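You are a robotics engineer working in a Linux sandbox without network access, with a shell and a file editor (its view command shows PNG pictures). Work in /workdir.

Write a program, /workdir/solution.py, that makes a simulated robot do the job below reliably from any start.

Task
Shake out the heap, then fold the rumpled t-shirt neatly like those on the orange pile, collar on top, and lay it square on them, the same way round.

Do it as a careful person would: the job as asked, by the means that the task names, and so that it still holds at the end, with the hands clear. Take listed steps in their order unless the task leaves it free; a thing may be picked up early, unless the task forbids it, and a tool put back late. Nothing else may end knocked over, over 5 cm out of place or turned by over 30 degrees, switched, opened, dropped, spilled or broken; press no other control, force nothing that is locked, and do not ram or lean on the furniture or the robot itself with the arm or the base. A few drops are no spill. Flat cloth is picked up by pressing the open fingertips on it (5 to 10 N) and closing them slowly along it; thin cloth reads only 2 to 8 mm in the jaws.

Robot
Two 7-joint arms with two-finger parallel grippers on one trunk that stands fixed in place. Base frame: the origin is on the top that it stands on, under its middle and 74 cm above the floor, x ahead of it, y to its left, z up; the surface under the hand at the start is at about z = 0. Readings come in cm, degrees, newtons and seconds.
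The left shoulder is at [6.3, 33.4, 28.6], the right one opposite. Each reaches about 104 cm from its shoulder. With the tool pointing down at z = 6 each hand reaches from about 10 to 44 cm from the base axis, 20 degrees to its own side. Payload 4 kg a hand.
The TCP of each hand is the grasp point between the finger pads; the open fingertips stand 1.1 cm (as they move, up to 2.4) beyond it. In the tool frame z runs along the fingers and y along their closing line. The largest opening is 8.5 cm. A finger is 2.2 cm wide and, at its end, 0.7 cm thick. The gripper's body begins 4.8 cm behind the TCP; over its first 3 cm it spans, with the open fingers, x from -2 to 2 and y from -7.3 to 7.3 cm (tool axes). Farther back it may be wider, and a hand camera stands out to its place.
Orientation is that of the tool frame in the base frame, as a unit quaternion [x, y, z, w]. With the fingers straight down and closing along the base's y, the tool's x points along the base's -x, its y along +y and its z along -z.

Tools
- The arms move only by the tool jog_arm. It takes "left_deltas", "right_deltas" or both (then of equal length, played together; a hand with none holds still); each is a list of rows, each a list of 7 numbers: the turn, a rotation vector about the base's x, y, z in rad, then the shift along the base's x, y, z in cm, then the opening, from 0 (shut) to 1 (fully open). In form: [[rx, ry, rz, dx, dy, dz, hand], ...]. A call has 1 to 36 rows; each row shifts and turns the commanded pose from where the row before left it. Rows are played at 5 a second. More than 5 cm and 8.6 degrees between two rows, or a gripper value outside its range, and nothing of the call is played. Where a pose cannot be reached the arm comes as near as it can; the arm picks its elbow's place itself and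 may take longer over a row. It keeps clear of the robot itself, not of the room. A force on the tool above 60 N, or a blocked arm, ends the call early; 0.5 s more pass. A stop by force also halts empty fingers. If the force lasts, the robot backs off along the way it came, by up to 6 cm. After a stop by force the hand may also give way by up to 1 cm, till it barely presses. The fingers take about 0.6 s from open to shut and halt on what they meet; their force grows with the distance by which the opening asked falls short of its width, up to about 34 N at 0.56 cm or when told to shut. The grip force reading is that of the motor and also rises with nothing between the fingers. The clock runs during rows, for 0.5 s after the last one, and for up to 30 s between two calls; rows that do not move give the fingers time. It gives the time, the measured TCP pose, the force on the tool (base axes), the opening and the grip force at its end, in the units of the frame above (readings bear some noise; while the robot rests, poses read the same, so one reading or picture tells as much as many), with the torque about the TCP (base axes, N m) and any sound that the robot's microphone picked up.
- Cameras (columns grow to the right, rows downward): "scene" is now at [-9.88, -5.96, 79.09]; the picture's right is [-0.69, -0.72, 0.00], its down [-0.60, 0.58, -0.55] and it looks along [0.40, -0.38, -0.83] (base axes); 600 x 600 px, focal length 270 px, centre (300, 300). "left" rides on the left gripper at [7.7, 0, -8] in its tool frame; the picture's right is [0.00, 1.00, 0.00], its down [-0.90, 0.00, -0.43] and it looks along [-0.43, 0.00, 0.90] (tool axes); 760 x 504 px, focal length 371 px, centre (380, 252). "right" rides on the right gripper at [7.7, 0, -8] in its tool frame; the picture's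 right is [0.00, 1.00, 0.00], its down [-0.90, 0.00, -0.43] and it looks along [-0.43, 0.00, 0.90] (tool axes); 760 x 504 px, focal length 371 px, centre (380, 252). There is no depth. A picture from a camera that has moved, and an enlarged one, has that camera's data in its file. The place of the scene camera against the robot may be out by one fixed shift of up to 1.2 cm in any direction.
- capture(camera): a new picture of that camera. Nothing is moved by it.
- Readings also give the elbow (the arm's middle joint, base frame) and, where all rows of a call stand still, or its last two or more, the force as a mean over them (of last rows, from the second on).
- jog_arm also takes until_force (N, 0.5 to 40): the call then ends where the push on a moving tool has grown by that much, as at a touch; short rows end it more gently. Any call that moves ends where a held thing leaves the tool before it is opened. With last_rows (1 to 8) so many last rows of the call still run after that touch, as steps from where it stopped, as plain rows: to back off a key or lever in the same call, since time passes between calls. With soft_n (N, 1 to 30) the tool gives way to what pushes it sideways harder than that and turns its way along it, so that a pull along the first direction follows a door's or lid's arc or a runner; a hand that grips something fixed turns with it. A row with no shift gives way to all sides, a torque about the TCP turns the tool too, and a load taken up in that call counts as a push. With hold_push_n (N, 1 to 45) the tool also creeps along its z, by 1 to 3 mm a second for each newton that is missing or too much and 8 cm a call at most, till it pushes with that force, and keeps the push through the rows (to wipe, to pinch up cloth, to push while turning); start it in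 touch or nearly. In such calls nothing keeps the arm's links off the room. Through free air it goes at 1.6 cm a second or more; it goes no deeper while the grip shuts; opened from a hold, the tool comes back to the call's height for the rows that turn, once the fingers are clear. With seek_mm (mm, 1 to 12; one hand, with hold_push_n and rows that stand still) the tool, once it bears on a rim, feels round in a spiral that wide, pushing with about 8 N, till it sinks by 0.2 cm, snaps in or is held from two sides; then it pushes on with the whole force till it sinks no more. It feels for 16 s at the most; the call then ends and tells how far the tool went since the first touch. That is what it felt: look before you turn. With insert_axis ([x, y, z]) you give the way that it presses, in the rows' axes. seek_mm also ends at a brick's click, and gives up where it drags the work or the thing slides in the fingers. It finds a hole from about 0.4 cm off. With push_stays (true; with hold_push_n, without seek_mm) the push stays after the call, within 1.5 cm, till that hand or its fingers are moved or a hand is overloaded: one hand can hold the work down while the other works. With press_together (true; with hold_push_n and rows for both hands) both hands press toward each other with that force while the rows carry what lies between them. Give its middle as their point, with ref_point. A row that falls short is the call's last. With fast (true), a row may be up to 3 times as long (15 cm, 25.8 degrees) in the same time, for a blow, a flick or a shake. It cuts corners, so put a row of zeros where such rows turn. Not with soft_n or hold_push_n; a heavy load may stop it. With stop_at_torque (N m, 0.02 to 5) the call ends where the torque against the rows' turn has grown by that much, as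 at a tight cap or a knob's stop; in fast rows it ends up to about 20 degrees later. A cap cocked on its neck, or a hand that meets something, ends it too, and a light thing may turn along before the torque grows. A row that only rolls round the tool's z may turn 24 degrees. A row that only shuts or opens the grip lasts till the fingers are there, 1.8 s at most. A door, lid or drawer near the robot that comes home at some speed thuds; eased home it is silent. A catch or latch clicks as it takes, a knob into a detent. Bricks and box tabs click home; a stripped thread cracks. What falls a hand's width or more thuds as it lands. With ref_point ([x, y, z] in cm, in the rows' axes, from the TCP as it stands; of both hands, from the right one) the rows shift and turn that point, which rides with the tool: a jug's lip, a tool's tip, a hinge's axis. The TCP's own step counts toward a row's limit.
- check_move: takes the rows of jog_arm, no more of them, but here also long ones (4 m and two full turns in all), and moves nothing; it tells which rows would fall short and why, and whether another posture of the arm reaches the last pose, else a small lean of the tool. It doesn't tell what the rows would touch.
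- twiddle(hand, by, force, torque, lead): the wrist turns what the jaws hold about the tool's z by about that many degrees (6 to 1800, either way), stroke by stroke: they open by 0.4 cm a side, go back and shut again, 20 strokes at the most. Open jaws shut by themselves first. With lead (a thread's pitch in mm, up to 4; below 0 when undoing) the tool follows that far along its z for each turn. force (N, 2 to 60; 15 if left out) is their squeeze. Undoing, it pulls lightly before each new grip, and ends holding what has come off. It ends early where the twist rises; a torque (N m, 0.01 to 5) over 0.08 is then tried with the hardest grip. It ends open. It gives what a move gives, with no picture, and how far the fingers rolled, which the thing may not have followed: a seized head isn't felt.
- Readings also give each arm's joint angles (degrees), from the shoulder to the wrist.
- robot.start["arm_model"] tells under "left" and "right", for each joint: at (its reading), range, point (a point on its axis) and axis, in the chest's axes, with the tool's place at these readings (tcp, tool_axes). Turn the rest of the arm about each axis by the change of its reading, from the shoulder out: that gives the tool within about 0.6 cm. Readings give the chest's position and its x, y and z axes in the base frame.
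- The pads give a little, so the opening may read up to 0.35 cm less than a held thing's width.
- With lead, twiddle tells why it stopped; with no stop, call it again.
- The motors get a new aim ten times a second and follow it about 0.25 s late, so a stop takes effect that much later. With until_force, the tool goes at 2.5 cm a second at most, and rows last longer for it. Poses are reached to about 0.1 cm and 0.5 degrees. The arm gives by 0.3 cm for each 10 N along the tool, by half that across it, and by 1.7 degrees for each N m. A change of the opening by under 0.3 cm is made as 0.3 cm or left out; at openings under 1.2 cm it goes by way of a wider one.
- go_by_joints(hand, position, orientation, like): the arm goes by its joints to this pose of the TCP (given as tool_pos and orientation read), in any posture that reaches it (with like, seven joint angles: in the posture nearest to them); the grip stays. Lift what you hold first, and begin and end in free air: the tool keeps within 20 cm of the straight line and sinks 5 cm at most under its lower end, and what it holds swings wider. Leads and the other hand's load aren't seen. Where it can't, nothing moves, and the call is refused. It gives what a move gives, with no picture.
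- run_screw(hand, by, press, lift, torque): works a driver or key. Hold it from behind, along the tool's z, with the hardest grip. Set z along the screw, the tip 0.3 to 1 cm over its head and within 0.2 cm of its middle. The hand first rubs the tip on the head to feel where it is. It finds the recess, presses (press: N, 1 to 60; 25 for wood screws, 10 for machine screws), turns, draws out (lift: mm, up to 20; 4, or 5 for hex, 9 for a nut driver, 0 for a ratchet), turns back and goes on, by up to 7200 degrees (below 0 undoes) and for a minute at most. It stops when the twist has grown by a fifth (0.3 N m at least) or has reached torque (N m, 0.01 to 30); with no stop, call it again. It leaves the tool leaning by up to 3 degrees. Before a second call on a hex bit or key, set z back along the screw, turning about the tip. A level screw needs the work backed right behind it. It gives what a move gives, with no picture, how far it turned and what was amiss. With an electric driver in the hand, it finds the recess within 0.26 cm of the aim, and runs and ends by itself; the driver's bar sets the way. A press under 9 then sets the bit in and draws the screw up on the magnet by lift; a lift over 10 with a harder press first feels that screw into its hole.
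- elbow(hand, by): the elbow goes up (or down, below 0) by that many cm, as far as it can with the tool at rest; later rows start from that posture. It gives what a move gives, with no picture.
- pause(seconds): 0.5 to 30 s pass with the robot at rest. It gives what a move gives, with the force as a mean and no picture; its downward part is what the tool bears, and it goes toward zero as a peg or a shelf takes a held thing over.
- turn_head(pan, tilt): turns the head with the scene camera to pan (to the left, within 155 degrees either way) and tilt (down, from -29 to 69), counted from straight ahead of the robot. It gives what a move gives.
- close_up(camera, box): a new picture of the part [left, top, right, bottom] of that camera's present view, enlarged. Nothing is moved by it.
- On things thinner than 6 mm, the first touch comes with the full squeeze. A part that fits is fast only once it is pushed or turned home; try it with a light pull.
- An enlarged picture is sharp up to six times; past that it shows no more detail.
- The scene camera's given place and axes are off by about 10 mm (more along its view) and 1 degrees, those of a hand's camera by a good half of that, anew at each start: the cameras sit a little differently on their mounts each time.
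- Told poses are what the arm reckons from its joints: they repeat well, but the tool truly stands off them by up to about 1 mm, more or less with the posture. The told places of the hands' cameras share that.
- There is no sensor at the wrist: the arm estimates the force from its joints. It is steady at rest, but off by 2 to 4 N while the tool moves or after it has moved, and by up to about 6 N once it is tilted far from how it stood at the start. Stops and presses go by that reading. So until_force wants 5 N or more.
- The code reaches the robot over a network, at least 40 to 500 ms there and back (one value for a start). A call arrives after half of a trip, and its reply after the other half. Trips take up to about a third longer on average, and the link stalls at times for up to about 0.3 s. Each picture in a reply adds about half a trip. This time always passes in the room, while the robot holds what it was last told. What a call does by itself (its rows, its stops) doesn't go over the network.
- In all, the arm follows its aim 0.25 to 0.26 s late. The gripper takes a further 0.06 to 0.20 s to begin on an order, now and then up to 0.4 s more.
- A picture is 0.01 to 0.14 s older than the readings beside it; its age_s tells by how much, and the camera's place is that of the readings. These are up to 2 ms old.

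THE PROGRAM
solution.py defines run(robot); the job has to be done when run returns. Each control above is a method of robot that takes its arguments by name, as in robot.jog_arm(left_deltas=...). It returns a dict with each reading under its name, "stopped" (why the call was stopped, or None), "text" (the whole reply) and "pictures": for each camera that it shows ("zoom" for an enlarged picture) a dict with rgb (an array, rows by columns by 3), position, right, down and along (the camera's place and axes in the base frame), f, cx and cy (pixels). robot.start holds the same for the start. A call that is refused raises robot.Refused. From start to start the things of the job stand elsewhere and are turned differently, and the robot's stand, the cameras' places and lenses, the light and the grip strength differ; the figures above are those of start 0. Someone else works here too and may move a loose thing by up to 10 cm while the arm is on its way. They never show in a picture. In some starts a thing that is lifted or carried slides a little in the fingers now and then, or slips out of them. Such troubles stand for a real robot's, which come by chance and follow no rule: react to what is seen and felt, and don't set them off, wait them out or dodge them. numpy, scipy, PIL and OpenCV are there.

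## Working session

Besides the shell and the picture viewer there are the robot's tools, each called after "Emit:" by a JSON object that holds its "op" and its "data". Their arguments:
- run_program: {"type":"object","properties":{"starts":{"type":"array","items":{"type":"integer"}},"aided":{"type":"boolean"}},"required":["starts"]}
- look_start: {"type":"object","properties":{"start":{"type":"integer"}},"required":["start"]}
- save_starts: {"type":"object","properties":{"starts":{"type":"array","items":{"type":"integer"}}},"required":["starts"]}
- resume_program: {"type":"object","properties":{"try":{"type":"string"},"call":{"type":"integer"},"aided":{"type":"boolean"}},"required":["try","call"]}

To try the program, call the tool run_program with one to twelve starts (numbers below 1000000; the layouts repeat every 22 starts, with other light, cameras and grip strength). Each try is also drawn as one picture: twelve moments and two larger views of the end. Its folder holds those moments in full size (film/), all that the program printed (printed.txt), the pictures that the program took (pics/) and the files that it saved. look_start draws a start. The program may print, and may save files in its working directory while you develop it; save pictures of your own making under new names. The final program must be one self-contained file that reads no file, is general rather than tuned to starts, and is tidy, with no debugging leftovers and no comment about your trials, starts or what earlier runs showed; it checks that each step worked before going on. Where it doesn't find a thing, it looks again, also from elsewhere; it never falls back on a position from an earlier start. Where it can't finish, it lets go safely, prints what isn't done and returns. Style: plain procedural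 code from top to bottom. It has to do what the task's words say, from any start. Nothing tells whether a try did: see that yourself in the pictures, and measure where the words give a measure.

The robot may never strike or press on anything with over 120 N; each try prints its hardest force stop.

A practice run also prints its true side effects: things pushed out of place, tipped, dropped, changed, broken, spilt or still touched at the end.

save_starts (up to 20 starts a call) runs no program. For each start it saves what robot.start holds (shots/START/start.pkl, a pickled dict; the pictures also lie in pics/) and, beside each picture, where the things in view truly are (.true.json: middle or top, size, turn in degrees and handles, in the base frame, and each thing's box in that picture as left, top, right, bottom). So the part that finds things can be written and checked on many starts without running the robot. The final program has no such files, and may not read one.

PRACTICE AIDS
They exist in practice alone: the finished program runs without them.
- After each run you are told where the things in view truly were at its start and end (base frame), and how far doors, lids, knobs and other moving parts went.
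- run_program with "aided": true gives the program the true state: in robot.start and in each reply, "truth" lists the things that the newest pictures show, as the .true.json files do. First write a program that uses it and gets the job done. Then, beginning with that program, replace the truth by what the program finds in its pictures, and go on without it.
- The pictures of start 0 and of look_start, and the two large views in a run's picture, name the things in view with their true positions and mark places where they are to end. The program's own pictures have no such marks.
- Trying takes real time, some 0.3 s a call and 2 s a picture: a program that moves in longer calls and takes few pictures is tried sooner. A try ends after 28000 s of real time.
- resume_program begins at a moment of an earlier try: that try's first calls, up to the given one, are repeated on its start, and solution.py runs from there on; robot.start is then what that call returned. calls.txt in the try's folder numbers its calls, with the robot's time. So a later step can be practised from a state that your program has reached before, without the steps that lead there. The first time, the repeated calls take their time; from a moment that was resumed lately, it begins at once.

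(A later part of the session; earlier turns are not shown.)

```bash
cd /workdir; cat src/85_folding.py
```

```text
# ---------------------------------------------------------------- the folds and their places
# The shirt is folded face down: one side, then the other, then the shoulders onto the hem. It goes to the pile by
# that last fold. A pair of paths has the hem's before the sleeve's, or that toward the shirt's +x before the other.

SIDE_SPAN = length(SIDE_GRIPS[1] - SIDE_GRIPS[0])
SHOULDER_GRIPS = np.array([[HALF_WIDTH - END_INSET, 42.5], [END_INSET - HALF_WIDTH, 42.5]])
STRIP = np.array([[HALF_WIDTH, 0], [HALF_WIDTH, SHIRT_LENGTH], [-HALF_WIDTH, SHIRT_LENGTH], [-HALF_WIDTH, 0]])
ONCE_FOLDED = np.vstack([STRIP[:2], HALF_OUTLINE[-2::-1] * [-1, 1]])
SLANT = 0.12


def joined(*parts):
    """One pair of paths from pairs of points and pairs of paths."""
    return np.concatenate([np.reshape(part, (2, -1, 3)) for part in parts], 1)


def over(starts, creases, height):
    """The paths on which held cloth goes from the starts to their mirror images beyond the creases."""
    out = (starts - creases)[:, None]
    rise = length(out) * [0.55, 0.72, 0.52, 0] + [1.5, 1.5, 1.5, height]
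    return at(creases[:, None] + out * np.array([[0.65], [0], [-0.65], [-1]]), rise)


def first_fold_points(side, tight, span=SIDE_SPAN):
    """The paths that lay down the shirt which hangs by one side, and fold that side over along side * x.

    Unless room is tight, they draw the shirt on a little, which smooths it.
    """
    crease = np.array([[-31.5, 43], [-31, 38.5], [-22, 32], [-7.5, 19], [0.3, 9.3]] + [[HALF_WIDTH, 1.5]] * 4)
    flap = np.array([[0, 1]] * 4 + [[0.45, 0.89], [0.87, 0.5], [0, 0.8], [-0.7, 0.55], [-1, 0]])
    if tight:
        crease[:4, 0] += [3.5, 3.5, 2.5, 1]
        flap[5] = [0.3, 0.95]
    behind, pair = HALF_WIDTH - crease[:, 0], []
    for x, y in SIDE_GRIPS:
        across, up = (crease + (x - HALF_WIDTH + 0.6) * flap).T
        pair.append(np.c_[side * across, y + SLANT * behind, up + SLANT * (20 - y) * np.minimum(behind / 15, 1)])
    middle = np.mean(pair, 0)
    return middle + normed(pair - middle) * (span - np.linspace(0, 1.5, len(flap)))[:, None] / 2


def open_grips(side):
    """Where the open side is held, when the other one is folded along side * x."""
    return SIDE_GRIPS * [-side, 1]


def second_fold_points(side, grips):
    """The paths that fold the open side over: with the collar in the middle, and a little farther at the springy hem."""
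    at_sleeve = np.clip(HALF_WIDTH + 2 * (abs(grips[1, 0]) - SIDE_GRIPS[1, 0]), 9.8, 11.4)
    at_hem = np.clip(abs(grips[0, 0]) + INSET - 5.8, 7.2, 8.8)
    start, end = np.array([[at_hem, 3], [at_sleeve, 36]]) * [-side, 1]
    along = normed(end - start)
    return joined(at(grips, 0), over(grips, start + ((grips - start) @ along)[:, None] * along, 1.8))


def halving_points(grips=SHOULDER_GRIPS, size=SHIRT_LENGTH):
    """The paths that fold the shoulders onto the hem."""
    return joined(at(grips, 0), over(grips, np.c_[grips[:, 0], [size / 2 - 0.5] * 2], 2.5))


def stacking_points(ys=SHOULDER_GRIPS[:, 0], size=SHIRT_LENGTH / 2 + 1):
    """The paths, in the pile's frame, that lay the folded shirt on it, collar first, as it hangs by its last fold."""
    end, drop = size / 2 - 0.2, size - FOLD_INSET + 0.2
    way = (-1, drop + 4), (-1, drop + 1.2), (1.5, drop - 2.5), (0.57 * drop, 0.52 * drop), (0.86 * drop, 5), (drop, 2)
    return np.array([[[end - back, y, known.pile_top + z] for back, z in way] for y in ys])


def pinch_cost(pair, first_hand, frame, outward, slack):
    """The planned cost of a pair of paths in the frame, which start with a pinch."""
    return plan_strokes(in_hands(pair, first_hand, frame), frame[2] + outward, slack)[0]


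@remembered
def stacking_place():
    """The pile's frame for taking the shirt, and the hand for the shirt's +x side.

    That is where the pile lies, unless one of the hands cannot reach it there.
    """
    points, outline = stacking_points()[:, [1, 3, -1]], covered(known.pile_size / 2 * [[1, 1], [1, -1], [-1, -1], [-1, 1]])
    ways = known.pile[2] + np.add.outer(np.arange(0, 360, 90), [0, -10, 10, -20, 20]).ravel()
    nearer = known.pile + at(np.vstack([far * unit(ways) for far in (6, 14, 22, 26)]), 0)
    moved = placed(outline, nearer)
    cramped = 3 * (brushing_cost(placed(outline, known.pile), moved)
                   + np.maximum(14 - np.minimum(*wall_distances(moved)).min(1), 0) ** 2)
    best = np.argsort(cramped + np.min([rough_cost(points, hand, nearer) for hand in HANDS], 0))[:6]
    options = [(0, known.pile)] + [(300 + cramped[k], nearer[k]) for k in best]
    plans = ((min((extra + pinch_cost(points, hand, frame, 0, 0), hand) for hand in HANDS), frame) for extra, frame in options)
    _, hand, frame = cheapest(((*plan, frame) for plan, frame in plans), 300)
    log('places stack',round(_),frame,hand)
    return frame, hand


def plan_stacking(frame, size, grips, pile):
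    """(cost, paths) to take the folded shirt, which lies in the frame with x toward its collar, to the pile's frame."""
    hand = stacking_place()[1]
    return plan_carry(by_hand(placed(at(grips, 0), frame), hand), in_hands(stacking_points(grips[:, 1], size), hand, pile),
                      frame[2] + 180, 15)


def halved(frame, size=SHIRT_LENGTH):
    """The frame of the folded shirt, with x toward the collar, that comes from a strip in the frame."""
    return np.array([*placed([[0, size / 4]], frame)[0], frame[2] - 90])


def searched_places(side, hem_hand, next_hand, tight):
    """(cost, frame) of the best places for the first fold, and for all that follows or for next_hand to take the other hem."""
    outline, fold = ONCE_FOLDED * [side, 1], SHOULDER_GRIPS * [1, 0.5]
    landing = (between(HALF_OUTLINE[:4], 4) + [0.5 if tight else 4, 1]) * [-side, 1]  # where the open side first touches the table
    steps = [(first_fold_points(side, tight)[:, [-1, 5, 3, 1]], [hem_hand], 0, 0)]
    if next_hand:
        steps += [(joined(at(open_grips(side), 0), at(open_grips(side), 5)), [next_hand], 90 + 90 * side, 30)]
    else:
        astray = np.array([[-1.2 * side, -1.2], [-1.2 * side, 0]])  # the shirt does not land exactly where it is meant to
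        steps += [(second_fold_points(side, open_grips(side))[:, [0, 2, -1]] + at(astray, 0)[:, None], HANDS, 90 + 90 * side, 30),
                  (halving_points(SHOULDER_GRIPS + [0, 2])[:, [0, 2, -1]], HANDS, 90, 45),
                  (joined(at(fold, 0), at(fold, 12)), stacking_place()[1:], 90, 15)]

    def cramped(frames):
        corners = placed(np.vstack([SIDE_CORNERS * [-side, 1], SHOULDER_GRIPS + [0, 2]]), frames)
        from_pile = pile_distance(placed(landing, frames)).min(-1)
        return (np.maximum(4 - table_room(corners), 0) ** 2).sum(-1) + 3 * np.maximum(2 - from_pile, 0) ** 2

    def reach(frames):
        costs = [np.min([rough_cost(pair, hand, frames) for hand in hands], 0) for pair, hands, *_ in steps]
        return 0.3 * costs[0] + sum(costs[1:]) + cramped(frames)

    def planned(frame):
        arms = np.array([pinch_cost(pair, min(hands, key=lambda hand: rough_cost(pair, hand, frame)), frame, *how)
                         for pair, hands, *how in steps])
        return 0.6 * arms.sum() + np.maximum(arms[1:] - 50, 0).sum() + cramped(frame) + crowding_cost(placed(covered(outline), frame), 4)

    places = sorted(((planned(frame), frame) for _, frame in best_frames(outline, reach, 6 if next_hand else 12, 4, 5)),
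                    key=lambda place: place[0])[:4]
    count = 1 if next_hand else 2
    places[:count] = [refined(planned, *place, outline.mean(0)) for place in places[:count]]
    if not next_hand:
        grips = np.c_[[FOLD_INSET - SHIRT_LENGTH / 4] * 2, SHOULDER_GRIPS[:, 0]]
        stacking = np.array([plan_stacking(halved(frame), SHIRT_LENGTH / 2, grips, stacking_place()[0])[0] for _, frame in places])
        log('places stacking',stacking)
        places = sorted(((cost + 0.3 * more, frame) for (cost, frame), more in zip(places, stacking)), key=lambda place: place[0])
    log('places',side,hem_hand,next_hand,tight,[(round(c),f.round().tolist()) for c,f in places])
    return places


@remembered
def first_fold_places(side, hem_hand, next_hand=None):
    """(cost, frame, whether room is tight) of the best places for the first fold."""
    places = [(cost, frame, False) for cost, frame in searched_places(side, hem_hand, next_hand, False)]
    if places[0][0] > 200:
        places += [(cost + 70, frame, True) for cost, frame in searched_places(side, hem_hand, next_hand, True)]
    return sorted(places, key=lambda place: place[0])[:4]


def laying_options(side, hem_hand):
    """(cost, frame, tight, way, whether folding goes on) for laying down the shirt that hangs by that side.

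    Where the room does not let the folding go on, it is laid so that its other side can be taken.
    """
    best = {(s, h): first_fold_places(s, h)[0][0] for s in (1, -1) for h in HANDS}
    next_hand = min(best, key=best.get)[1]
    changing = 25 + min(best[-side, next_hand], min(best.values()) + 80)
    options = [(*place, side, True) for place in first_fold_places(side, hem_hand)]
    if options[0][0] > changing:
        options += [(cost + changing, frame, tight, way, False) for way in (1, -1)
                    for cost, frame, tight in first_fold_places(way, hem_hand, next_hand)]
    return sorted(options, key=lambda option: option[0])[:4]


def hold_cost(hem_hand):
    """What it adds to the cost of folding, if the hem is taken in this hand rather than in the other one."""
    costs = {h: np.mean([laying_options(side, h)[0][0] for side in (1, -1)]) for h in HANDS}
    return 0.6 * (costs[hem_hand] - min(costs.values()))


def showing_points(hem_hand, near):
    """Points from which the shirt hangs by one side, with its face or its back toward the scene camera."""
    points = np.c_[[0, 0], SIDE_GRIPS[:, 1] - 19, SIDE_GRIPS[:, 0] + 31][:, None]

    def reach(frames):
        sight = frames[:, :2] - known.scene["position"][:2]
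        return (rough_cost(points, hem_hand, frames) + 20 * (1 - abs((normed(sight) * unit(frames[:, 2])).sum(1)))
                + 0.1 * abs(length(sight) - 50) + 0.03 * length(frames[:, :2] - near))

    return in_hands(points, hem_hand, best_frames([[-4, -20], [4, -20], [4, 26], [-4, 26]], reach)[0][1])


# ---------------------------------------------------------------- folding

def take_side(sides):
    """Hang the shirt by the hem's corner and the sleeve of one of the sides. Gives the hem's hand, or None if it cannot."""
    extra = {h: hold_cost(h) for h in HANDS}
    options = [(pair_cost(**by_hand(at(grips, 0)[:, None], h)), by_hand(at(grips, 0), h), outward, h)
               for grips, outward in sides for h in HANDS]

    def plans(slack):
        for rough, starts, outward, hand in sorted(options, key=lambda option: option[0] + extra[option[3]]):
            if rough < 300:
                cost, paths = plan_carry(starts, showing_points(hand, starts[hand][:2]), outward, slack)
                if path_clearance({h: opened(path[[0, 0]], outward) for h, path in paths.items()}) > 0.3:
                    yield cost + extra[hand], paths, outward, hand

    plan = cheapest(plans(30), 60)
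    if plan[0] > 150:
        plan = cheapest(plans(90), 100); log('! slack 90',plan[0]) if options else None
    log('take side',[round(o[0]) for o in options],plan[0])
    if plan[0] > 150:
        return None
    _, paths, outward, hem_hand = plan
    pinch(paths, outward)
    carry(paths)
    return hem_hand


def fold_first_side(hem_hand, span):
    """Lay the hanging shirt down and fold the held side over. True if it is then meant to lie ready for the next fold."""
    span = min(span - 1, SIDE_SPAN + 1.5)
    apart = fingertips("left") - fingertips("right")
    follow({h: [changed(known.pose[h], sign * (span - length(apart)) / 2 * normed(apart))] for h, sign in SIGNS.items()})
    shake(HANDS, 2)
    settle(HANDS)
    starts = {h: fingertips(h) for h in HANDS}
    side = facing_side(starts[hem_hand], starts[OTHER[hem_hand]])

    def plans():
        for rough, frame, tight, way, last in laying_options(side, hem_hand):
            cost, paths = plan_carry(starts, in_hands(first_fold_points(way, tight, span), hem_hand, frame), slack=30)
            log('  option',round(rough),round(cost),frame,tight,way,last)
            yield rough + 0.5 * cost + max(cost - 200, 0), paths, frame, way, last

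    cost, paths, frame, way, last = cheapest(plans(), laying_options(side, hem_hand)[0][0] + 25)
    log('first fold',way,hem_hand,round(cost),frame,'span',span,'side',side,last)
    known.shirt = placed([[-5 * way, 23]], frame)[0]
    paths = carry(paths)
    settle(HANDS)
    snap('zhang')
    follow({h: path[1:6] for h, path in paths.items()}, 3.5)
    follow({h: path[6:] for h, path in paths.items()}, 2.5)
    known.held, known.fold = fingertips(hem_hand)[None, :2], (frame, way)
    release(HANDS, -3.5 * way * unit(frame[2]))
    return last


def fold_over(points, frame, outward, slack, thickness):
    """Pinch the shirt's edge at the start of a pair of paths in the frame, fold it over and let go."""
    hands = sorted(HANDS, key=lambda hand: rough_cost(points, hand, frame))
    cost, paths = cheapest((plan_strokes(in_hands(points, hand, frame), outward, slack) for hand in hands), 25)
    log('! fold',round(cost))
    pinch(paths, outward, thickness)
    known.held, known.fold = frame[None, :2], None
    follow({h: path[1:] for h, path in paths.items()}, 2.7)
    release(HANDS, -3.5 * unit(outward))


def fold_second_side(frame, side):
    """Fold the open side over, so that the strip is as wide as the pile. Gives the strip's frame."""
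    frame, grips, neat = open_side(find_shirt(), frame, side)
    if not neat:
        raise Untidy("the first fold is not neat")
    fold_over(second_fold_points(side, grips), frame, frame[2] + 90 + 90 * side, 30, 0.1)
    known.shirt = placed([[0, 23]], frame)[0]
    return frame


def fold_in_half(frame):
    """Fold the strip's shoulders onto its hem. Gives the frame of the folded shirt, with x toward the collar."""
    frame, size, grips = measure_strip(find_shirt(), frame)
    fold_over(halving_points(grips, size), frame, frame[2] + 90, 45, 0.3)
    known.shirt = halved(frame, size)[:2]
    return halved(frame, size)


def push_pile(goal):
    """Slide the pile toward the goal with both open fingertips, low against the side that faces away from it."""
    way = normed(goal - known.pile[:2])
    quarters = round(wrap(angle(way) - known.pile[2]) / 90)
    heading = known.pile[2] + 90 * quarters
    behind = (known.pile_size[quarters % 2] / 2 + 1.8) / (way @ unit(heading))
    ends, above = at([known.pile[:2] - (behind + 2.7) * way, goal - behind * way], 0.6), 5 * UP

    def plans():
        for hand, first, last, aside in product(HANDS, (5, 10, 20), (10, 20, 30), (0, 1, -1)):
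            facing, across = angle(ends.mean(0) - known.shoulder[hand]), aside * unit(heading + 90)
            poses = np.c_[ends + at(1.5 * across, 0.6 * abs(aside)), [facing + wrap(heading - facing)] * 2,
                          np.outer([first, last], unit(heading)) - 8 * across, [FULL_OPENING] * 2]
            poses = np.vstack([poses[0], between(poses, 6)])
            poses[:, :3] = hand_point(poses)
            yield strain(clearance(hand, changed(poses, above / 2))).max() + 3 * abs(aside) - 0.1 * first, hand, poses

    cost, hand, path = min(plans(), key=lambda plan: plan[0])
    log('! push',round(cost),hand,known.pile,'->',goal,path[0],path[-1])
    approach({hand: changed(path, above)}, {hand: changed(path[0], above / 2)})
    play({hand: [changed(path[0], above), path[0]]}, 3.0)
    note_pile(np.array([*goal, known.pile[2]]))
    try:
        play({hand: path[1:]}, 1.5)
    finally:
        known.pile[:2] += (known.pose[hand] - path[-1])[:2]
    log('   pushed',known.reading[hand+'_force'])
    back = changed(known.pose[hand], at(-2.5 * way, 1))
    play({hand: [back, changed(back, 9 * UP)]})


def pile_within_reach():
    """Look at the pile, and slide it nearer if one of the hands cannot reach it."""
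    for _ in range(4):
        if not follow_pile(look_down(known.pile, 44, known.pile_top).pic):
            raise Untidy("the pile's top does not lie free")
        goal = stacking_place()[0][:2]; log('TRUTH',DEV.truth)
        if length(goal - known.pile[:2]) < 4:
            return
        if known.home is None:
            known.home = known.pile[:2].copy()
        push_pile(goal)
    raise Failed("the pile is out of reach")


def pile_home():
    """Slide the pile back to its own place, following it by what lies on top of it now."""
    z = known.pile_top + 1
    top = face(look_down(known.pile, 44, z).pic, z, known.pile)
    for _ in range(3):
        if length(known.home - known.pile[:2]) < 2.5:
            known.home = None
            return
        push_pile(known.home)
        likeness, frame = find_face(look_down(known.pile, 44, z).pic, z, top, known.pile)
        log('! slid',round(100*likeness),known.pile,frame); log('TRUTH',DEV.truth)
        if likeness > 0.7:
            note_pile(frame)
    raise Failed("the pile is not back in its place")


def lay_on_pile(frame):
    """Lift the folded shirt by its last fold and lay it on the pile. Gives the face that it had on the table."""
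    pile_within_reach()
    view = shirt_view(look_down(frame, 50, 1.0))
    frame, size, grips = measure_packet(view, frame)
    cost, paths = plan_stacking(frame, size, grips, known.pile)
    log('! move',round(cost))
    pinch(paths, frame[2] + 180, 0.5)
    paths = carry(paths, 3.5)
    settle(paths)
    snap('over',26)
    follow({h: path[1:] for h, path in paths.items()}, 2.5)
    snap('down',22)
    known.shirt, known.held = known.pile[:2], None
    release(paths, -3.5 * unit(known.pile[2]))
    return face(view.pic, view.z, frame)


def check_stack(own_face):
    """Look whether the shirt has kept its shape and lies square on the pile, with nothing hanging over."""
    view = look_down(known.pile, 50, known.pile_top + 1)
    likeness, frame = find_face(view.pic, view.z, own_face, known.pile)
    eye, cloth = view.pic["position"], view.xy[[*blobs(view.cloth), view.seen][0]]
    beyond = np.min([pile_distance(eye[:2] + (cloth - eye[:2]) * (eye[2] - z) / (eye[2] - view.z))
                     for z in (0, view.z / 2, view.z + 1)], 0).max()
    off = within(frame, known.pile)
    dbg(view,'endclose',lines=[placed(np.array([[1,1],[1,-1],[-1,-1],[-1,1]])*known.pile_size/2,known.pile)]); log('FRAME endclose',known.pile)
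    log('! done',round(100*likeness),off,frame[2]-known.pile[2],'beyond',round(beyond,1)); log('TRUTH',DEV.truth)
    if likeness < 0.75 or abs(off).max() > 2 or abs(frame[2] - known.pile[2]) > 7 or beyond > 2.2:
        raise Untidy("the shirt does not lie neatly and square on the pile")
```

```bash
cd /workdir; cat src/99_run.py; cat dev/mk.sh dev/devtools.py dev/e10.py dev/ed.py
```

```text
# ---------------------------------------------------------------- the job

TIME_LIMIT = 14000  # seconds of real time, after which the folding is not begun anew


def retried(step, *arguments):
    """Do a step, and again with a new look if the hands lost the cloth or found no way."""
    for _ in range(2):
        try:
            return step(*arguments)
        except Untidy:
            raise
        except Failed as why:
            print(f"Trying again: {why}.")
            log('FAILED',why,[f.name for f in _tb.extract_tb(_sys.exc_info()[2])][1:])
            let_go()
    return step(*arguments)


def free_sides(view):
    """The grips for the sides by which the shirt can be hung, going by its outline and by how it was laid down."""
    sides = fitted_sides(view)
    if not sides and known.fold:
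        frame, grips, _ = open_side(view, *known.fold)
        if abs(length(grips[1] - grips[0]) - SIDE_SPAN) < 5:
            outward = unit(frame[2] + 90 + 90 * known.fold[1])
            sides = side_grips(view, *placed(grips, frame) + INSET * outward, outward)
    if not sides and len(known.held) == 2:
        sides = likely_side(view, known.held)
        log('! guess',len(sides))
    return sides


def hang_by_side():
    """Shake the shirt out until one side lies free, and hang it by that. Gives the hem's hand and the hands' span."""
    for _ in range(10):
        if time.monotonic() > known.deadline:
            raise OutOfTime
        if known.held is None:
            loosen()
        view = find_shirt()
        hem_hand = area(view.shirt) > 700 and take_side(free_sides(view))
        if not hem_hand:
            shake_out(take_far_corner(view, OTHER[spread_places()[0][-1]]))
            continue
        span = stretch(48)
        if span < 32:
            raise Failed("the hands do not hold one side of the shirt")
        if span < 45:
            return hem_hand, span
        spread(hem_hand)
    raise Failed("the shirt did not come open")


def fold_and_stack():
    for _ in range(4):
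        if fold_first_side(*retried(hang_by_side)):
            break
    frame = retried(fold_second_side, *known.fold)
    frame = retried(fold_in_half, frame)
    own_face = retried(lay_on_pile, frame)
    retried(check_stack, own_face)
    if known.home is not None:
        retried(pile_home)
        retried(check_stack, own_face)


def run(robot):
    begin(robot)
    known.deadline = time.monotonic() + TIME_LIMIT
    known.held = known.fold = known.home = None
    troubles = Failed, robot.Refused, ValueError  # the last comes of a picture with nothing in it to measure
    try:
        pics = survey()
        map_reach()
        find_pile_and_heap(pics)
    except troubles as why:
        print(f"Not done, and nothing was touched: {why}.")
        return
    for _ in range(25):
        try:
            let_go()
            fold_and_stack()
            print("The shirt lies folded on the pile.")
            log('! SUCCESS')
            return
        except troubles as why:
            print(f"Starting over: {why}.")
            log('FAILED',why,[f.name for f in _tb.extract_tb(_sys.exc_info()[2])][1:])
        except OutOfTime:
            log('! out of wall time')
            break
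    print("Not done: the shirt does not lie neatly folded on the pile.")
    try:
        let_go()
        if known.home is not None:
            pile_home()
    except troubles as why:
        print(f"Not tidied up either: {why}.")
#!/bin/bash
# practice build: sources + logging + an experiment
cd /workdir; cat src/*.py dev/devtools.py $1 > solution.py; python3 -m py_compile solution.py && echo built; date
# practice-only wrapper: logs calls and the true state
import time as _time, pickle as _pickle, os as _os, traceback as _tb
np.set_printoptions(precision=1,suppress=True,linewidth=220)
DEV=SimpleNamespace(f=open('log.txt','a'),t0=_time.time(),n=0,shirt=None,truth=None,k=0)
def log(*a): print(*a,file=DEV.f,flush=True)
def _note(r):
    if r.get('truth'):
        DEV.truth=r['truth']
        for t in r['truth']:
            if 'club' in t['name']: DEV.shirt=t
def own(i): return np.array(DEV.shirt['own_corners'][i])
def save_state():
    d={k:v for k,v in vars(known).items() if k not in('robot',)}
    _pickle.dump(d,open(f'state_{DEV.n}.pkl','wb')); log('## state saved at call',DEV.n)
def load_state(robot,path):
    vars(known).update(_pickle.load(open(path,'rb'))); known.robot=robot; DEV.n=int(path.split('_')[-1][:-4])
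def keep(name,img):
    DEV.k+=1; cv2.imwrite(f'dbg_{DEV.n:03d}_{name}.png',np.ascontiguousarray(img[...,::-1]) if img.ndim==3 else img)
class Logged:
    def __init__(s,r): s.r=r; s.start=r.start; s.Refused=r.Refused; _note(r.start)
    def __getattr__(s,name):
        def f(**k):
            if _time.time()-DEV.t0>WALL: raise WallOut()
            t=_time.time(); r=getattr(s.r,name)(**k); _note(r); DEV.n+=1
            if 'left_tool_pos' in r:
                with open('calls.pkl','ab') as fh: _pickle.dump((name,k,{a:b for a,b in r.items() if a not in('pictures','truth')}),fh)
            if 'left_tool_pos' in r:
                extra=[l[:230] for l in r['text'].split('\n') if not l.startswith(('left_','right_','chest','head','time','left joints','right joints','stop'))]
                rows=len(k.get('left_deltas',k.get('right_deltas',[])))
                o=' '.join(f"{h[0].upper()}{np.array(r[h+'_tool_pos'])} y{known.pose[h][3]:.0f} l{known.pose[h][4]:.0f},{known.pose[h][5]:.0f} w{r[h+'_width']} F{np.array(r[h+'_force'])}" for h in HANDS if h+'_deltas' in k or not rows)
                log(f"[{DEV.n} {name}{rows} t={r['time']} wall={_time.time()-t:.0f}/{_time.time()-DEV.t0:.0f}]",o,r['stopped'] or '',extra or '')
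                for h in HANDS:
                    e=length(arm_shape(h,known.pose[h])[0][0][-4]-r[h+'_elbow'])
                    if e>10 and h+'_deltas' in k: log('      ELBOW',h,'off by',round(e),r[h+'_joint angles'])
                if DEV.shirt and DEV.shirt!=getattr(DEV,'last',None): DEV.last=t=DEV.shirt; log('      own',t['own_corners'],'neck',t['neck'],'open',t['lies_open'],'top',t['top_z'])
            else: log(f'[{DEV.n} {name} {k if name!="check_move" else r["text"]}]')
            return r
        return f
def dbg(view,name,blob=None,pts=(),lines=()):
    im=view.rgb.copy(); im[~view.seen]//=2; labels=[]
    px=lambda p: tuple(np.round((np.asarray(p)[:2]-view.xy[0,0])/PIXEL).astype(int).tolist())
    if blob is not None: cv2.drawContours(im,cv2.findContours(blob.astype(np.uint8),cv2.RETR_EXTERNAL,cv2.CHAIN_APPROX_NONE)[0],-1,(255,255,0),1)
    for l in lines: cv2.polylines(im,[np.array([px(p) for p in l])],True,(0,255,0),1)
    for p in pts: cv2.circle(im,px(p),2,(0,255,0),-1)
    if DEV.shirt:
        for i,c in enumerate(DEV.shirt['own_corners']+[DEV.shirt['neck']]): cv2.circle(im,px(c),2,(0,0,255),-1); labels.append(('0123N'[i],px(c)))
    im=np.ascontiguousarray(np.rot90(im[::-1],1)); n=len(im)
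    for t,(u,v) in labels: cv2.putText(im,t,(n-1-v,n-1-u),0,0.4,(0,255,255),1)
    keep(name,im)
    _pickle.dump((dict(view.pic),view.xy[len(view.xy)//2,len(view.xy)//2],len(view.xy)*PIXEL,view.z,DEV.shirt,{k:getattr(known,k,None) for k in('room','pile','pile_size','pile_top','pose','shoulder')}),open(f'view_{DEV.n:03d}_{name}.pkl','wb'))
def snap(name,r=38):
    m=np.mean([fingertips(h) for h in HANDS if not known.pose[h][6]],0); m[2]=max(m[2]-18,m[2]/2)
    keep(name,take_picture('scene',m+r*np.array([known.scene['right'],-known.scene['right']]))['rgb'])
def start_no(): return int(_os.getcwd().split('start')[-1].split('_')[0])
def guarded(f):
    def g(robot):
        try: f(robot)
        except Exception: log(_tb.format_exc()); print(_tb.format_exc()[-300:])
    return g
import sys as _sys
class WallOut(BaseException): pass
WALL,TIME_LIMIT=7300,5900
_fs=fold_and_stack
def fold_and_stack():
    if not hasattr(DEV,'tested') and known.pile[1]>48 and known.pile[0]<10:
        DEV.tested=1
        loosen(); pile_within_reach(); pile_home()
    _fs()
_run=run
def run(robot):
    try: _run(Logged(robot))
    except WallOut: log('! out of wall time')
    except Exception: log(_tb.format_exc()); print(_tb.format_exc()[-300:])
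def sub(f,a,b):
    f='/workdir/src/'+[x for x in __import__('os').listdir('/workdir/src') if x.startswith(f)][0] if f[0].isdigit() else f
    s=open(f).read(); assert s.count(a)==1,(f,s.count(a),a); open(f,'w').write(s.replace(a,b))
```

```bash
cd /workdir; cat src/75_shirt.py src/80_opening.py
```

```text
# ---------------------------------------------------------------- the shirt's shape
# In the shirt's own frame the hem lies along x and the collar toward y.

HALF_OUTLINE = np.array([[17.7, 0], [17.6, 29.6], [21, 27.6], [27, 36.3], [17.3, 43.8], [6, 47.2], [0, 45.8]])
OUTLINE = np.vstack([HALF_OUTLINE, HALF_OUTLINE[-2::-1] * [-1, 1]])
SIDE_CORNERS = HALF_OUTLINE[[0, 3]]  # the hem's corner and the sleeve's tip
SIDE_GRIPS = SIDE_CORNERS + [[-INSET, 2], [-INSET, 0]]
HALF_WIDTH, SHIRT_LENGTH = 10.6, 47.0  # with both sides folded
END_INSET = 2.4  # cm from the folded sides to where the hands hold an end
FOLD_INSET = 3.0  # and from the last fold


def area(mask):
    return mask.sum() * PIXEL ** 2


def signed_distance(mask):
    """How far (cm) each pixel lies outside the mask; below 0 inside."""
    return PIXEL * (distance_transform_edt(~mask) - distance_transform_edt(mask))


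SHAPE = signed_distance(cv2.fillPoly(np.zeros((320, 320), np.uint8),
                                     [np.round((OUTLINE + [40, 16]) / PIXEL).astype(np.int32)], 1) > 0)


def off_shirt(points):
    """How far points of the shirt's frame lie outside its outline."""
    return map_coordinates(SHAPE, np.moveaxis((points + [40, 16]) / PIXEL, -1, 0)[::-1], order=1, mode="nearest")


def read(view, image, xy):
    """The values of an image of the plan view's size at the points."""
    return map_coordinates(image.astype(float), np.moveaxis((xy - view.xy[0, 0]) / PIXEL, -1, 0)[::-1], order=1, mode="nearest")


def shirt_view(view):
    """The plan view with the pile taken out of it, and with the shirt's patch and the seen part of its rim."""
    eye = view.pic["position"]
    on_top = eye[:2] + (view.xy - eye[:2]) * (eye[2] - known.pile_top) / (eye[2] - view.z)
    view.seen &= np.minimum(pile_distance(view.xy), pile_distance(on_top)) > 1.2
    cloth = view.cloth & view.seen & (np.minimum(*wall_distances(view.xy)) > -8)
    view.shirt = [*blobs(cv2.morphologyEx(cloth.astype(np.uint8), cv2.MORPH_CLOSE, disc(0.8)), 60), cloth & False][0]
    view.bare = view.seen & ~view.shirt
    view.rim = view.xy[view.shirt & (signed_distance(view.bare) < 1.5 * PIXEL)]
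    return view


def beyond_fold(points, fold):
    """How far points lie beyond a fold, which is [heading, distance from the shirt's middle]."""
    return (points - [0, 25]) @ unit(fold[0]) - fold[1]


def folded_over(points, fold):
    return points - 2 * np.maximum(beyond_fold(points, fold), 0)[..., None] * unit(fold[0])


def off_layers(points, fold):
    """How far points lie outside each of the two layers of the folded shirt."""
    beyond = beyond_fold(points, fold)
    return np.maximum([off_shirt(points), off_shirt(points - 2 * beyond[..., None] * unit(fold[0]))], beyond)


def radii(points, middle):
    """How far the points reach from the middle in each of 72 directions."""
    out = np.zeros(72)
    np.maximum.at(out, np.round(angle(points - middle) / 5).astype(int) % 72, length(points - middle))
    return out


def fit_sheet(view):
    """(misfit in cm, frame, fold) of the once folded shirt that matches the patch best."""
    grid, edge = square((0, 25), 80, 1.0).reshape(-1, 2), between(np.vstack([OUTLINE, OUTLINE[:1]]), 6)
    middle = view.xy[view.shirt].mean(0)
    turned = np.array([np.roll(radii(view.xy[view.shirt], middle), -k) for k in range(72)])
    guesses = []
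    for fold in [(heading, distance) for heading in range(0, 360, 10) for distance in range(0, 22, 3)]:
        body = grid[off_layers(grid, fold).min(0) < 0]
        errors = abs(turned - radii(body, body.mean(0))).mean(1)
        frame = np.array([*middle, 5.0 * errors.argmin()])
        guesses.append((errors.min(), *placed(-body.mean(0, keepdims=True), frame)[0], frame[2], *fold))
    to_bare, to_cloth, rim = signed_distance(view.bare), signed_distance(view.shirt), view.rim[::4]

    def misfit(x):
        model = placed(folded_over(edge, x[3:]), x[:3])
        uncovered = np.clip(read(view, to_cloth, model), 0, np.maximum(2 - 4 * read(view, to_bare, model), 0))
        return np.r_[off_layers(within(rim, x[:3]), x[3:]).min(0) / len(rim) ** 0.5, uncovered / len(edge) ** 0.5]

    best = min((least_squares(misfit, guess[1:], loss="soft_l1", f_scale=0.1, x_scale=[1, 1, 2, 3, 1], max_nfev=20)
                for guess in sorted(guesses)[:14]), key=lambda fit: length(fit.fun))
    return length(best.fun), best.x[:3], best.x[3:]


def outermost(view, guess, way, radius):
    """The point of the shirt's rim near the guess that lies farthest that way; the guess itself where the rim is hidden."""
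    near = view.rim[length(view.rim - guess) < radius]
    return near[np.argmax(near @ way)] if view.seen[length(view.xy - guess) < 2.5].all() and len(near) else guess


def side_grips(view, hem, sleeve, outward):
    """[(grips, outward heading)] for the side whose hem corner and sleeve tip lie about there; [] if they are not free."""
    along = normed(sleeve - hem)
    hem = outermost(view, outermost(view, hem, 0.6 * outward - along, 5) + 2 * along, outward, 1.2)
    edges = np.array([hem, outermost(view, sleeve, outward + 0.4 * along, 5)])
    free = pile_distance(edges).min() > 2 and view.shirt[length(view.xy - edges[1] + outward) < 2].any()
    return [(edges - INSET * outward, angle(outward))] if free else []


def fitted_sides(view):
    """The grips for each side whose hem corner and sleeve lie free, if the shirt lies flat or folded once."""
    misfit, frame, fold = fit_sheet(view)
    log('sheet',round(misfit,2),fold,'area',area(view.shirt))
    dbg(view,'sheet',view.shirt,lines=[placed(folded_over(between(np.vstack([OUTLINE,OUTLINE[:1]]),10),fold),frame)])
    sides = []
    for side in (1, -1) if misfit < 1.25 else ():
        beyond = beyond_fold(SIDE_CORNERS * [side, 1], fold)
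        layer = int(beyond.sum() > 0)
        corners, grips = (folded_over(points * [side, 1], fold) for points in (SIDE_CORNERS, SIDE_GRIPS))
        if ((abs(beyond) < 5) | ((off_layers(grips, fold)[1 - layer] > 1.5) & ((beyond > 0) == layer))).all():
            hem, sleeve = placed(corners, frame)
            sides += side_grips(view, hem, sleeve, unit(angle(sleeve - hem) + 90 * side * (2 * layer - 1)))
    return sides


def likely_side(view, ends):
    """The grips for the side from the tip of a spread shirt to the first of its held ends that is a side's length away."""
    tip = view.rim[np.argmax(abs((view.rim - ends[0]) @ unit(angle(ends[1] - ends[0]) + 90)))]
    for end, other in (ends, ends[::-1]):
        corner = outermost(view, end, normed(end - other), 7)
        span, outward = length(tip - corner), unit(angle(tip - corner) + 90)
        outward *= np.sign(outward @ (corner - other))
        points = (view.xy[view.shirt] - corner) @ np.array([normed(tip - corner), outward]).T
        notch = -reach_along(points, span * np.linspace(0.15, 0.85, 15))  # the armpit, which is nearer to the sleeve
        if 30 < span < 45 and notch.max() > 1.2 and notch.min() > -4:
            held_by_sleeve = notch.argmax() < 6 and notch.max() > 3
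            return side_grips(view, *((tip, corner) if held_by_sleeve else (corner, tip)), outward)
    return []


def facing_side(hem, sleeve):
    """1 if the print faces to the right of the line from the hem's corner to the sleeve that the shirt hangs by, else -1."""
    along = normed(SIDE_GRIPS[1] - SIDE_GRIPS[0])
    chest = within(square((0, 33), 28), np.array([*SIDE_GRIPS[0], angle(along)]))
    points = hem + chest[..., :1] * normed(sleeve - hem) - chest[..., 1:] * UP
    view = view_of(scene_picture(points[::110, ::110].reshape(-1, 3)), points)
    closed = solid(cv2.morphologyEx(view.cloth.astype(np.uint8), cv2.MORPH_CLOSE, disc(0.8)) > 0)
    log('front: cloth',area(closed),'seen',area(view.seen),'print',area(printed(view,closed))); keep('front',view.rgb); _pickle.dump((view,hem,sleeve,DEV.shirt),open(f'front_{DEV.n:03d}.pkl','wb'))
    if area(closed) < 250:
        raise Failed("the shirt does not hang open")
    camera_on_right = unit(angle(sleeve - hem) - 90) @ (known.scene["position"] - hem)[:2] > 0
    return 1 if camera_on_right == (area(printed(view, closed)) > 4) else -1


def crease_frame(view, frame, side):
    """The frame, moved and turned so that the shirt's straight edge lies at x = side * HALF_WIDTH; None if none is seen."""
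    for band in (6, 3):
        rim = within(view.rim, frame) - [side * HALF_WIDTH, 0]
        rim = rim[(abs(rim[:, 0]) < band) & (abs(rim[:, 1] - 22.5) < 19)][::3]
        if len(rim) < 20 or np.ptp(rim[:, 1]) < 18:
            return None
        slope, offset = theilslopes(rim[:, 0], rim[:, 1], method="joint")[:2]
        frame = np.array([*placed([[offset, 0]], frame)[0], frame[2] - np.degrees(np.arctan(slope))])
    return frame


def reach_along(points, xs):
    """How far the points reach along y at each of the xs."""
    return np.array([points[abs(points[:, 0] - x) < 1.2, 1].max(initial=-99) for x in xs])


def from_hem(view, frame):
    """The frame, moved along its y to the shirt's hem, and the shirt's points in it."""
    points = within(view.xy[view.shirt], frame)
    hem = -np.median(reach_along(points * [1, -1], np.arange(-6, 7, 2)))
    return np.array([*placed([[0, hem]], frame)[0], frame[2]]), points - [0, hem]


def open_side(view, frame, side):
    """The frame of the once folded shirt, in it the grips of its open side, and whether it lies neatly and face down."""
    log('FRAME z',frame)
    crease = crease_frame(view, frame, side)
    planned=frame
    frame, points = from_hem(view, frame if crease is None else crease)
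    dbg(view,'z',view.shirt,lines=[placed(ONCE_FOLDED*[side,1],frame)])
    rim = within(view.rim, frame) * [-side, 1]
    corner = rim[np.argmax(rim @ [0.6, -0.8])]
    hem = rim[np.argmax(rim[:, 0] - 3 * abs(rim[:, 1] - corner[1] - 2))]
    sleeve = rim[np.argmax(rim @ [0.96, 0.28] - 3 * np.maximum(hem[1] + 24 - rim[:, 1], 0))]
    neat = (crease is not None and 12.2 < hem[0] < 21.5 and abs(hem[1] - 2) < 4 and 24.3 < sleeve[0] < 30.5
            and reach_along(points, (-7, -4, 4, 7)).min() > 43 and area(printed(view, view.shirt)) < 4)
    log('! open',crease is not None,within(frame[:2],planned),wrap(frame[2]-planned[2]).round(),hem,sleeve,reach_along(points, (-7, -4, 4, 7)).min(),area(printed(view, view.shirt)),neat)
    return frame, (np.array([hem, sleeve]) - [INSET, 0]) * [-side, 1], neat


def measure_strip(view, frame):
    """The frame of the shirt with both sides folded (its hem at y = 0), its length, and the grips at its shoulders."""
    log('FRAME strip',frame); dbg(view,'strip',view.shirt,lines=[placed(STRIP,frame)])
    edges = [crease_frame(view, frame, side) for side in (1, -1)]
    edges = [frame if edge is None else edge for edge in edges]
    ends = np.array([placed([[side * HALF_WIDTH, 0], [side * HALF_WIDTH, 45]], edge) for side, edge in zip((1, -1), edges)])
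    frame, points = from_hem(view, np.array([*ends[:, 0].mean(0), angle(ends[:, 1].mean(0) - ends[:, 0].mean(0)) - 90]))
    xs = (length(ends[0, 1] - ends[1, 1]) / 2 - END_INSET) * np.array([1, -1])
    inner = within(view.xy[signed_distance(view.shirt) < -END_INSET - 0.8 * min(known.misses, 2)], frame)
    width, size, shoulders = np.ptp(points[:, 0]), points[:, 1].max(), reach_along(points, xs)
    log('! strip',length(ends[0]-ends[1]),'wide',round(width,1),'len',round(size,1),'shoulders',shoulders)
    if abs(width - 2 * HALF_WIDTH) > 3 or abs(size - SHIRT_LENGTH) > 3 or size - shoulders.min() > 4.5:
        raise Untidy("the sides are not folded neatly")
    return frame, size, inner[np.argmax(inner @ [[1, -1], [1, 1]], 0)] - [0, INSET - END_INSET]


def measure_packet(view, frame):
    """The frame of the wholly folded shirt, which like the pile's has x toward the collar, its length and its fold's grips."""
    log('FRAME packet',frame); dbg(view,'packet',view.shirt)
    if area(view.shirt) < 300:
        raise Untidy("the folded shirt was not seen")
    box, _, fill = box_of(view, view.shirt)
    box[2] = frame[2] + wrap(4 * (box[2] - frame[2])) / 4
    points = within(view.xy[view.shirt], box)
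    size, (likeness, front) = np.ptp(points, axis=0), find_face(view.pic, view.z, known.pile_face, box)
    log('! packet',size,round(100*fill),round(100*likeness),within(front[:2],box),front[2]-box[2])
    if (abs(size - known.pile_size - 0.8) > 2.6).any() or fill < 0.84 or likeness < 0.6 or abs(within(front, box)[1]) > 2.2:
        raise Untidy("the shirt is not folded like those on the pile")
    ys = (size[1] / 2 - END_INSET) * np.array([1, -1])
    return box, size[0], np.c_[FOLD_INSET - reach_along(points[:, ::-1] * [1, -1], ys), ys]


# ---------------------------------------------------------------- shaking the shirt out
# Spread between a corner of its hem (at +x) and the far sleeve, the shirt lies as a sheet that is folded once.

SHEET = np.array([[29, -1], [15, 21], [19, 27], [10, 33], [-14, 24], [-23, 13], [-28, -1]])
SHEET_TIP = SHEET[3]
THIN = 0.56  # cm; a pinch that reads more has caught several layers
SHEET_GRIPS = np.array([[24.5, 0], [8, 29]])  # at the hem's corner and the sleeve of its free side


def find_shirt():
    """A plan view of the shirt on the table, looking first where it was last put."""
    size = 84
    for look in (watch, watch, watch, look_down, watch):
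        view = look(known.shirt, size, 0.5)
        follow_pile(view.pic, 2.5)
        view = shirt_view(view)
        expected, known.shirt = known.shirt, view.xy[view.shirt].mean(0) if view.shirt.any() else known.shirt
        if view.shirt.any() and size == 84 and length(known.shirt - expected) < 14:
            dbg(view,'shirt',view.shirt); log('shirt area',area(view.shirt))
            return view
        size = 84 if view.shirt.any() else 170
    known.shirt, known.held = known.pile[:2], None
    raise Untidy("the shirt was not seen on the table")


def take_heap(heap, floor):
    """Take the top of the heap in the hand that reaches it best, deeper each time that the fingers shut on nothing."""
    hand = min(HANDS, key=lambda h: reach_cost(h, at([heap] * 2, [5, 40])).sum() + 0.02 * length(heap - known.shoulder[h][:2]))
    path = plan_strokes({hand: at([heap] * 3, [floor, 20, 40])}, 0, None)[1][hand]
    pose = changed(path[0], opening=4.5)
    approach({hand: changed(path, 5 * UP)}, {hand: changed(pose, (9 - floor) * UP)})
    for z in () if floor else (6.5, 3):
        play({hand: [changed(pose, z * UP), changed(pose, z * UP, 0)]})
        if holds(hand):
            return hand
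    pinch({hand: path}, pose[3] + 90)
    return hand


def plan_corner(hand, view, corner, hidden=0.0):
    """(cost, paths, outward heading) to pinch a corner; hidden is how much bare table (cm) a high corner may cover."""
    points = view.xy[view.shirt]
    outward = angle(corner - points[length(points - corner) < 5].mean(0))
    return *plan_strokes({hand: at([corner - (INSET + hidden) * unit(outward)] * 3, [0, 15, 30])}, outward, 30), outward


def take_far_corner(view, best_hand):
    """Pinch a thin corner that stands out, far from where the shirt was last held; best_hand does if it can. Gives the hand."""
    middle, rim = view.xy[view.shirt].mean(0), view.rim
    corners = rim[np.unique(np.argmax(rim @ unit(np.arange(0, 360, 15)).T, 0))]
    grips = at(corners - INSET * normed(corners - middle), 0)
    bluntness = np.array([area(view.shirt & (length(view.xy - corner) < 8)) for corner in corners])
    costs = 0.2 * bluntness - length(corners[:, None] - known.held).min(1) + np.random.default_rng().normal(0, 1, len(corners))
    costs = np.array([costs + 0.5 * reach_cost(h, grips) + 8 * (h != best_hand) for h in HANDS])
    sight = normed(middle - view.pic["position"][:2])
    hidden = 3.5 * np.maximum(normed(corners - middle) @ sight, 0) * (area(view.shirt) < 850)

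    def plans():
        for h, k in zip(*np.unravel_index(np.argsort(costs, None)[:8], costs.shape)):
            cost, paths, outward = plan_corner(HANDS[h], view, corners[k], hidden[k])
            yield costs[h, k] - costs.min() + 0.5 * max(cost - 30, 0), paths, outward, HANDS[h], corners[k]

    for tries_left in (2, 1, 0):
        _, paths, outward, hand, corner = cheapest(plans(), 10)
        dbg(view,'apex',view.shirt,[corner,*known.held]); log('apex',round(_),hand,corner)
        pinch(paths, outward)
        if known.reading[hand + "_width"] < THIN or not tries_left:
            return hand
        release([hand])
        costs += 25 * (length(corners - corner) < 10)


def trail(hand, high, low, tail):
    """Lift the shirt high and shake it, then draw it down and along so that its lowest tip lies on the table."""
    run, now, other = high - low, fingertips(hand), OTHER[hand]
    own = np.array([[0, 0, high], [run / 2, 0, (high + low) / 2], [run, 0, low]])

    def reach(frames):
        points = {hand: placed(own, frames), other: placed([[run - tail, 0, 0]] * 3, frames)}
        return (pair_cost(*(points[h][:, 2:] for h in HANDS)) + reach_cost(hand, points[hand]).max(1)
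                + 0.02 * length(frames[:, :2] - now[:2]))

    frame = best_frames([[-3, -5], [run + 4, -8], [run + 4, 8], [-3, 5]], reach)[0][1]
    own, known.shirt = placed(own, frame), placed([[run / 2, 0]], frame)[0]
    log('trail frame',frame)
    points = np.vstack([between([now, at(now + 0.3 * (own[0] - now), max(now[2], 0.6 * high)), own[0]], 2), own[1:]])
    path = plan_strokes({hand: np.vstack([now, points])}, slack=120)[1][hand]
    make_way(hand, path)
    follow({hand: path[1:2]})
    ready_elbows({hand: path[2:]})
    follow({hand: path[2:5]})
    shake([hand], 3)
    follow({hand: path[5:]})
    return placed([[run - tail, 0]], frame)[0]


def take_tip(hand, tip):
    """Pinch the tip of the tail that trails from the other hand, looking for it anew if that fails."""
    holder = fingertips(OTHER[hand])[:2]
    for tries_left in (2, 1, 0):
        view = shirt_view(look_down(tip, 70, 0.5, [hand], 46 - 4 * tries_left))
        if view.shirt.any():
            points = view.xy[view.shirt]
            tip = points[np.argmax(points @ normed(tip - holder))]
            dbg(view,'tip',view.shirt,[tip,holder]); log('tip',tip)
            try:
                return pinch(*plan_corner(hand, view, tip)[1:])
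            except Missed:
                pass
    raise Failed("the shirt's tip was not caught")


def by_hand(pair, first_hand):
    return dict(zip((first_hand, OTHER[first_hand]), pair))


def in_hands(pair, first_hand, frames):
    """Each hand's path of the pair, placed in the frames."""
    return by_hand([placed(points, frames) for points in pair], first_hand)


def rough_cost(pair, first_hand, frames):
    return pair_cost(**in_hands(pair, first_hand, frames))


def spread_points(span, swing, drop=35):
    """The hem's and the sleeve's paths that lay down the hanging sheet, which at first is swung round its lowest tip."""
    y, z = np.array([(drop + 2.5, drop + 4), (drop + 2, drop - 1), (drop / 2 + 2, drop / 2 + 2.5), (1.5, 6), (0, 1)]).T
    tips, along = np.c_[0 * y + SHEET_TIP[0], y], unit(swing * y / y[0])
    return np.array([at(tips + (end - SHEET_TIP[0]) * along, z) for end in (span / 2, -span / 2)])


@remembered
def spread_places():
    """(cost, frame, mirror, swing, hem's hand) of the best places for spreading the shirt and taking its free side."""
    places = []
    for side, hand, swing in product((1, -1), HANDS, (0, 22)):
        mirror = np.array([SIGNS[hand], side, 1])
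        laying, grips = spread_points(53, swing)[:, [4, 2, 0]] * mirror, SHEET_GRIPS * mirror[:2]
        taking = joined(at(grips, 0), at(grips, 15))

        def taking_costs(frames):
            return [rough_cost(taking, h, frames) + hold_cost(h) for h in HANDS]

        def reach(frames):
            tips = placed(SHEET_TIP * [[1, side], [-1, side]], frames)
            cramped = np.maximum(7 - pile_distance(tips), 0) ** 2 @ [1, 0.15][::SIGNS[hand]]
            return rough_cost(laying, hand, frames) + np.minimum(*taking_costs(frames)) + cramped + 0.2 * swing

        for cost, frame in best_frames(SHEET * mirror[:2], reach, 3):
            taker, outward = HANDS[np.argmin(taking_costs(frame))], angle(mirror[:2] * [31, 18])
            cost += pinch_cost(taking, taker, frame, outward, 30) - rough_cost(taking, taker, frame)
            cost += pinch_cost(laying, hand, frame, 90 - 90 * SIGNS[hand], None) - rough_cost(laying, hand, frame)
            places.append((cost, frame, mirror, swing, hand))
    places = sorted(places, key=lambda place: place[0])
    log('places spread',[(round(c),f.round().tolist(),m[1],s,h) for c,f,m,s,h in places[:5]])
    return places[:4]


def spread(tip_hand):
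    """Stretch the shirt between the two hands, shake it out and lay it down. Its lowest tip is mostly a hem's corner."""
    starts = {h: fingertips(h) for h in HANDS}

    def plans():
        for rough, frame, mirror, swing, hand in spread_places():
            points = np.hstack([spread_points(39, swing)[:, :1], spread_points(53, swing)]) * mirror
            cost, paths = plan_carry(starts, in_hands(points, hand, frame), slack=90)
            log('spread',rough,frame,mirror,cost,swing,hand,tip_hand)
            yield rough + 0.5 * cost + 25 * (hand != tip_hand), paths, placed(mirror[None, :2] * [0, 15], frame)[0]

    _, paths, known.shirt = cheapest(plans(), spread_places()[0][0] + 25)
    ready_elbows(paths)
    paths = carry(paths)
    apart = paths["left"][1:, :3] - paths["right"][1:, :3]
    wider = normed(at(apart, 0)) * (stretch(58) - 53) / 2
    paths = {h: changed(paths[h][1:], sign * wider) for h, sign in SIGNS.items()}
    follow({h: [path[0]] * 2 for h, path in paths.items()})
    shake(HANDS, 2)
    snap('hang')
    follow({h: path[1:] for h, path in paths.items()}, 4.0)
    known.held, known.fold = np.array([fingertips(h)[:2] for h in (tip_hand, OTHER[tip_hand])]), None
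    release(HANDS, 3 * normed(apart[-1, :2]) * [[1], [-1]])


def shake_out(hand):
    """With the shirt in one hand: find its lowest corner for the other hand, and spread it between them."""
    take_tip(OTHER[hand], trail(hand, 60, 26, 31))
    spread(OTHER[hand])


def lay_down(hand, high):
    """Shake what the hand holds and lay it on the free table at length."""
    trail(hand, high, 4, 0)
    known.held, known.fold = fingertips(hand)[None, :2], None
    release([hand])


def loosen():
    """Pick up the heap, or the shirt from where it was put on the pile, shake it and lay it down."""
    on_pile = pile_distance(known.shirt) < -5
    if on_pile:
        known.held = known.shirt[None]
    else:
        find_shirt()
    lay_down(take_heap(known.shirt, known.pile_top * on_pile), 42)


def let_go():
    """Let down what the hands hold, on the free table, and open them."""
    holding = [h for h in HANDS if holds(h) and fingertips(h)[2] > 9][:1]
    try:
        release([h for h in HANDS if not known.pose[h][6] and h not in holding])
        for hand in holding:
            lay_down(hand, max(fingertips(hand)[2], 36))
    except Failed as why:
        print(f"Letting go where the hands are: {why}.")
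    release([h for h in HANDS if not known.pose[h][6]])
```

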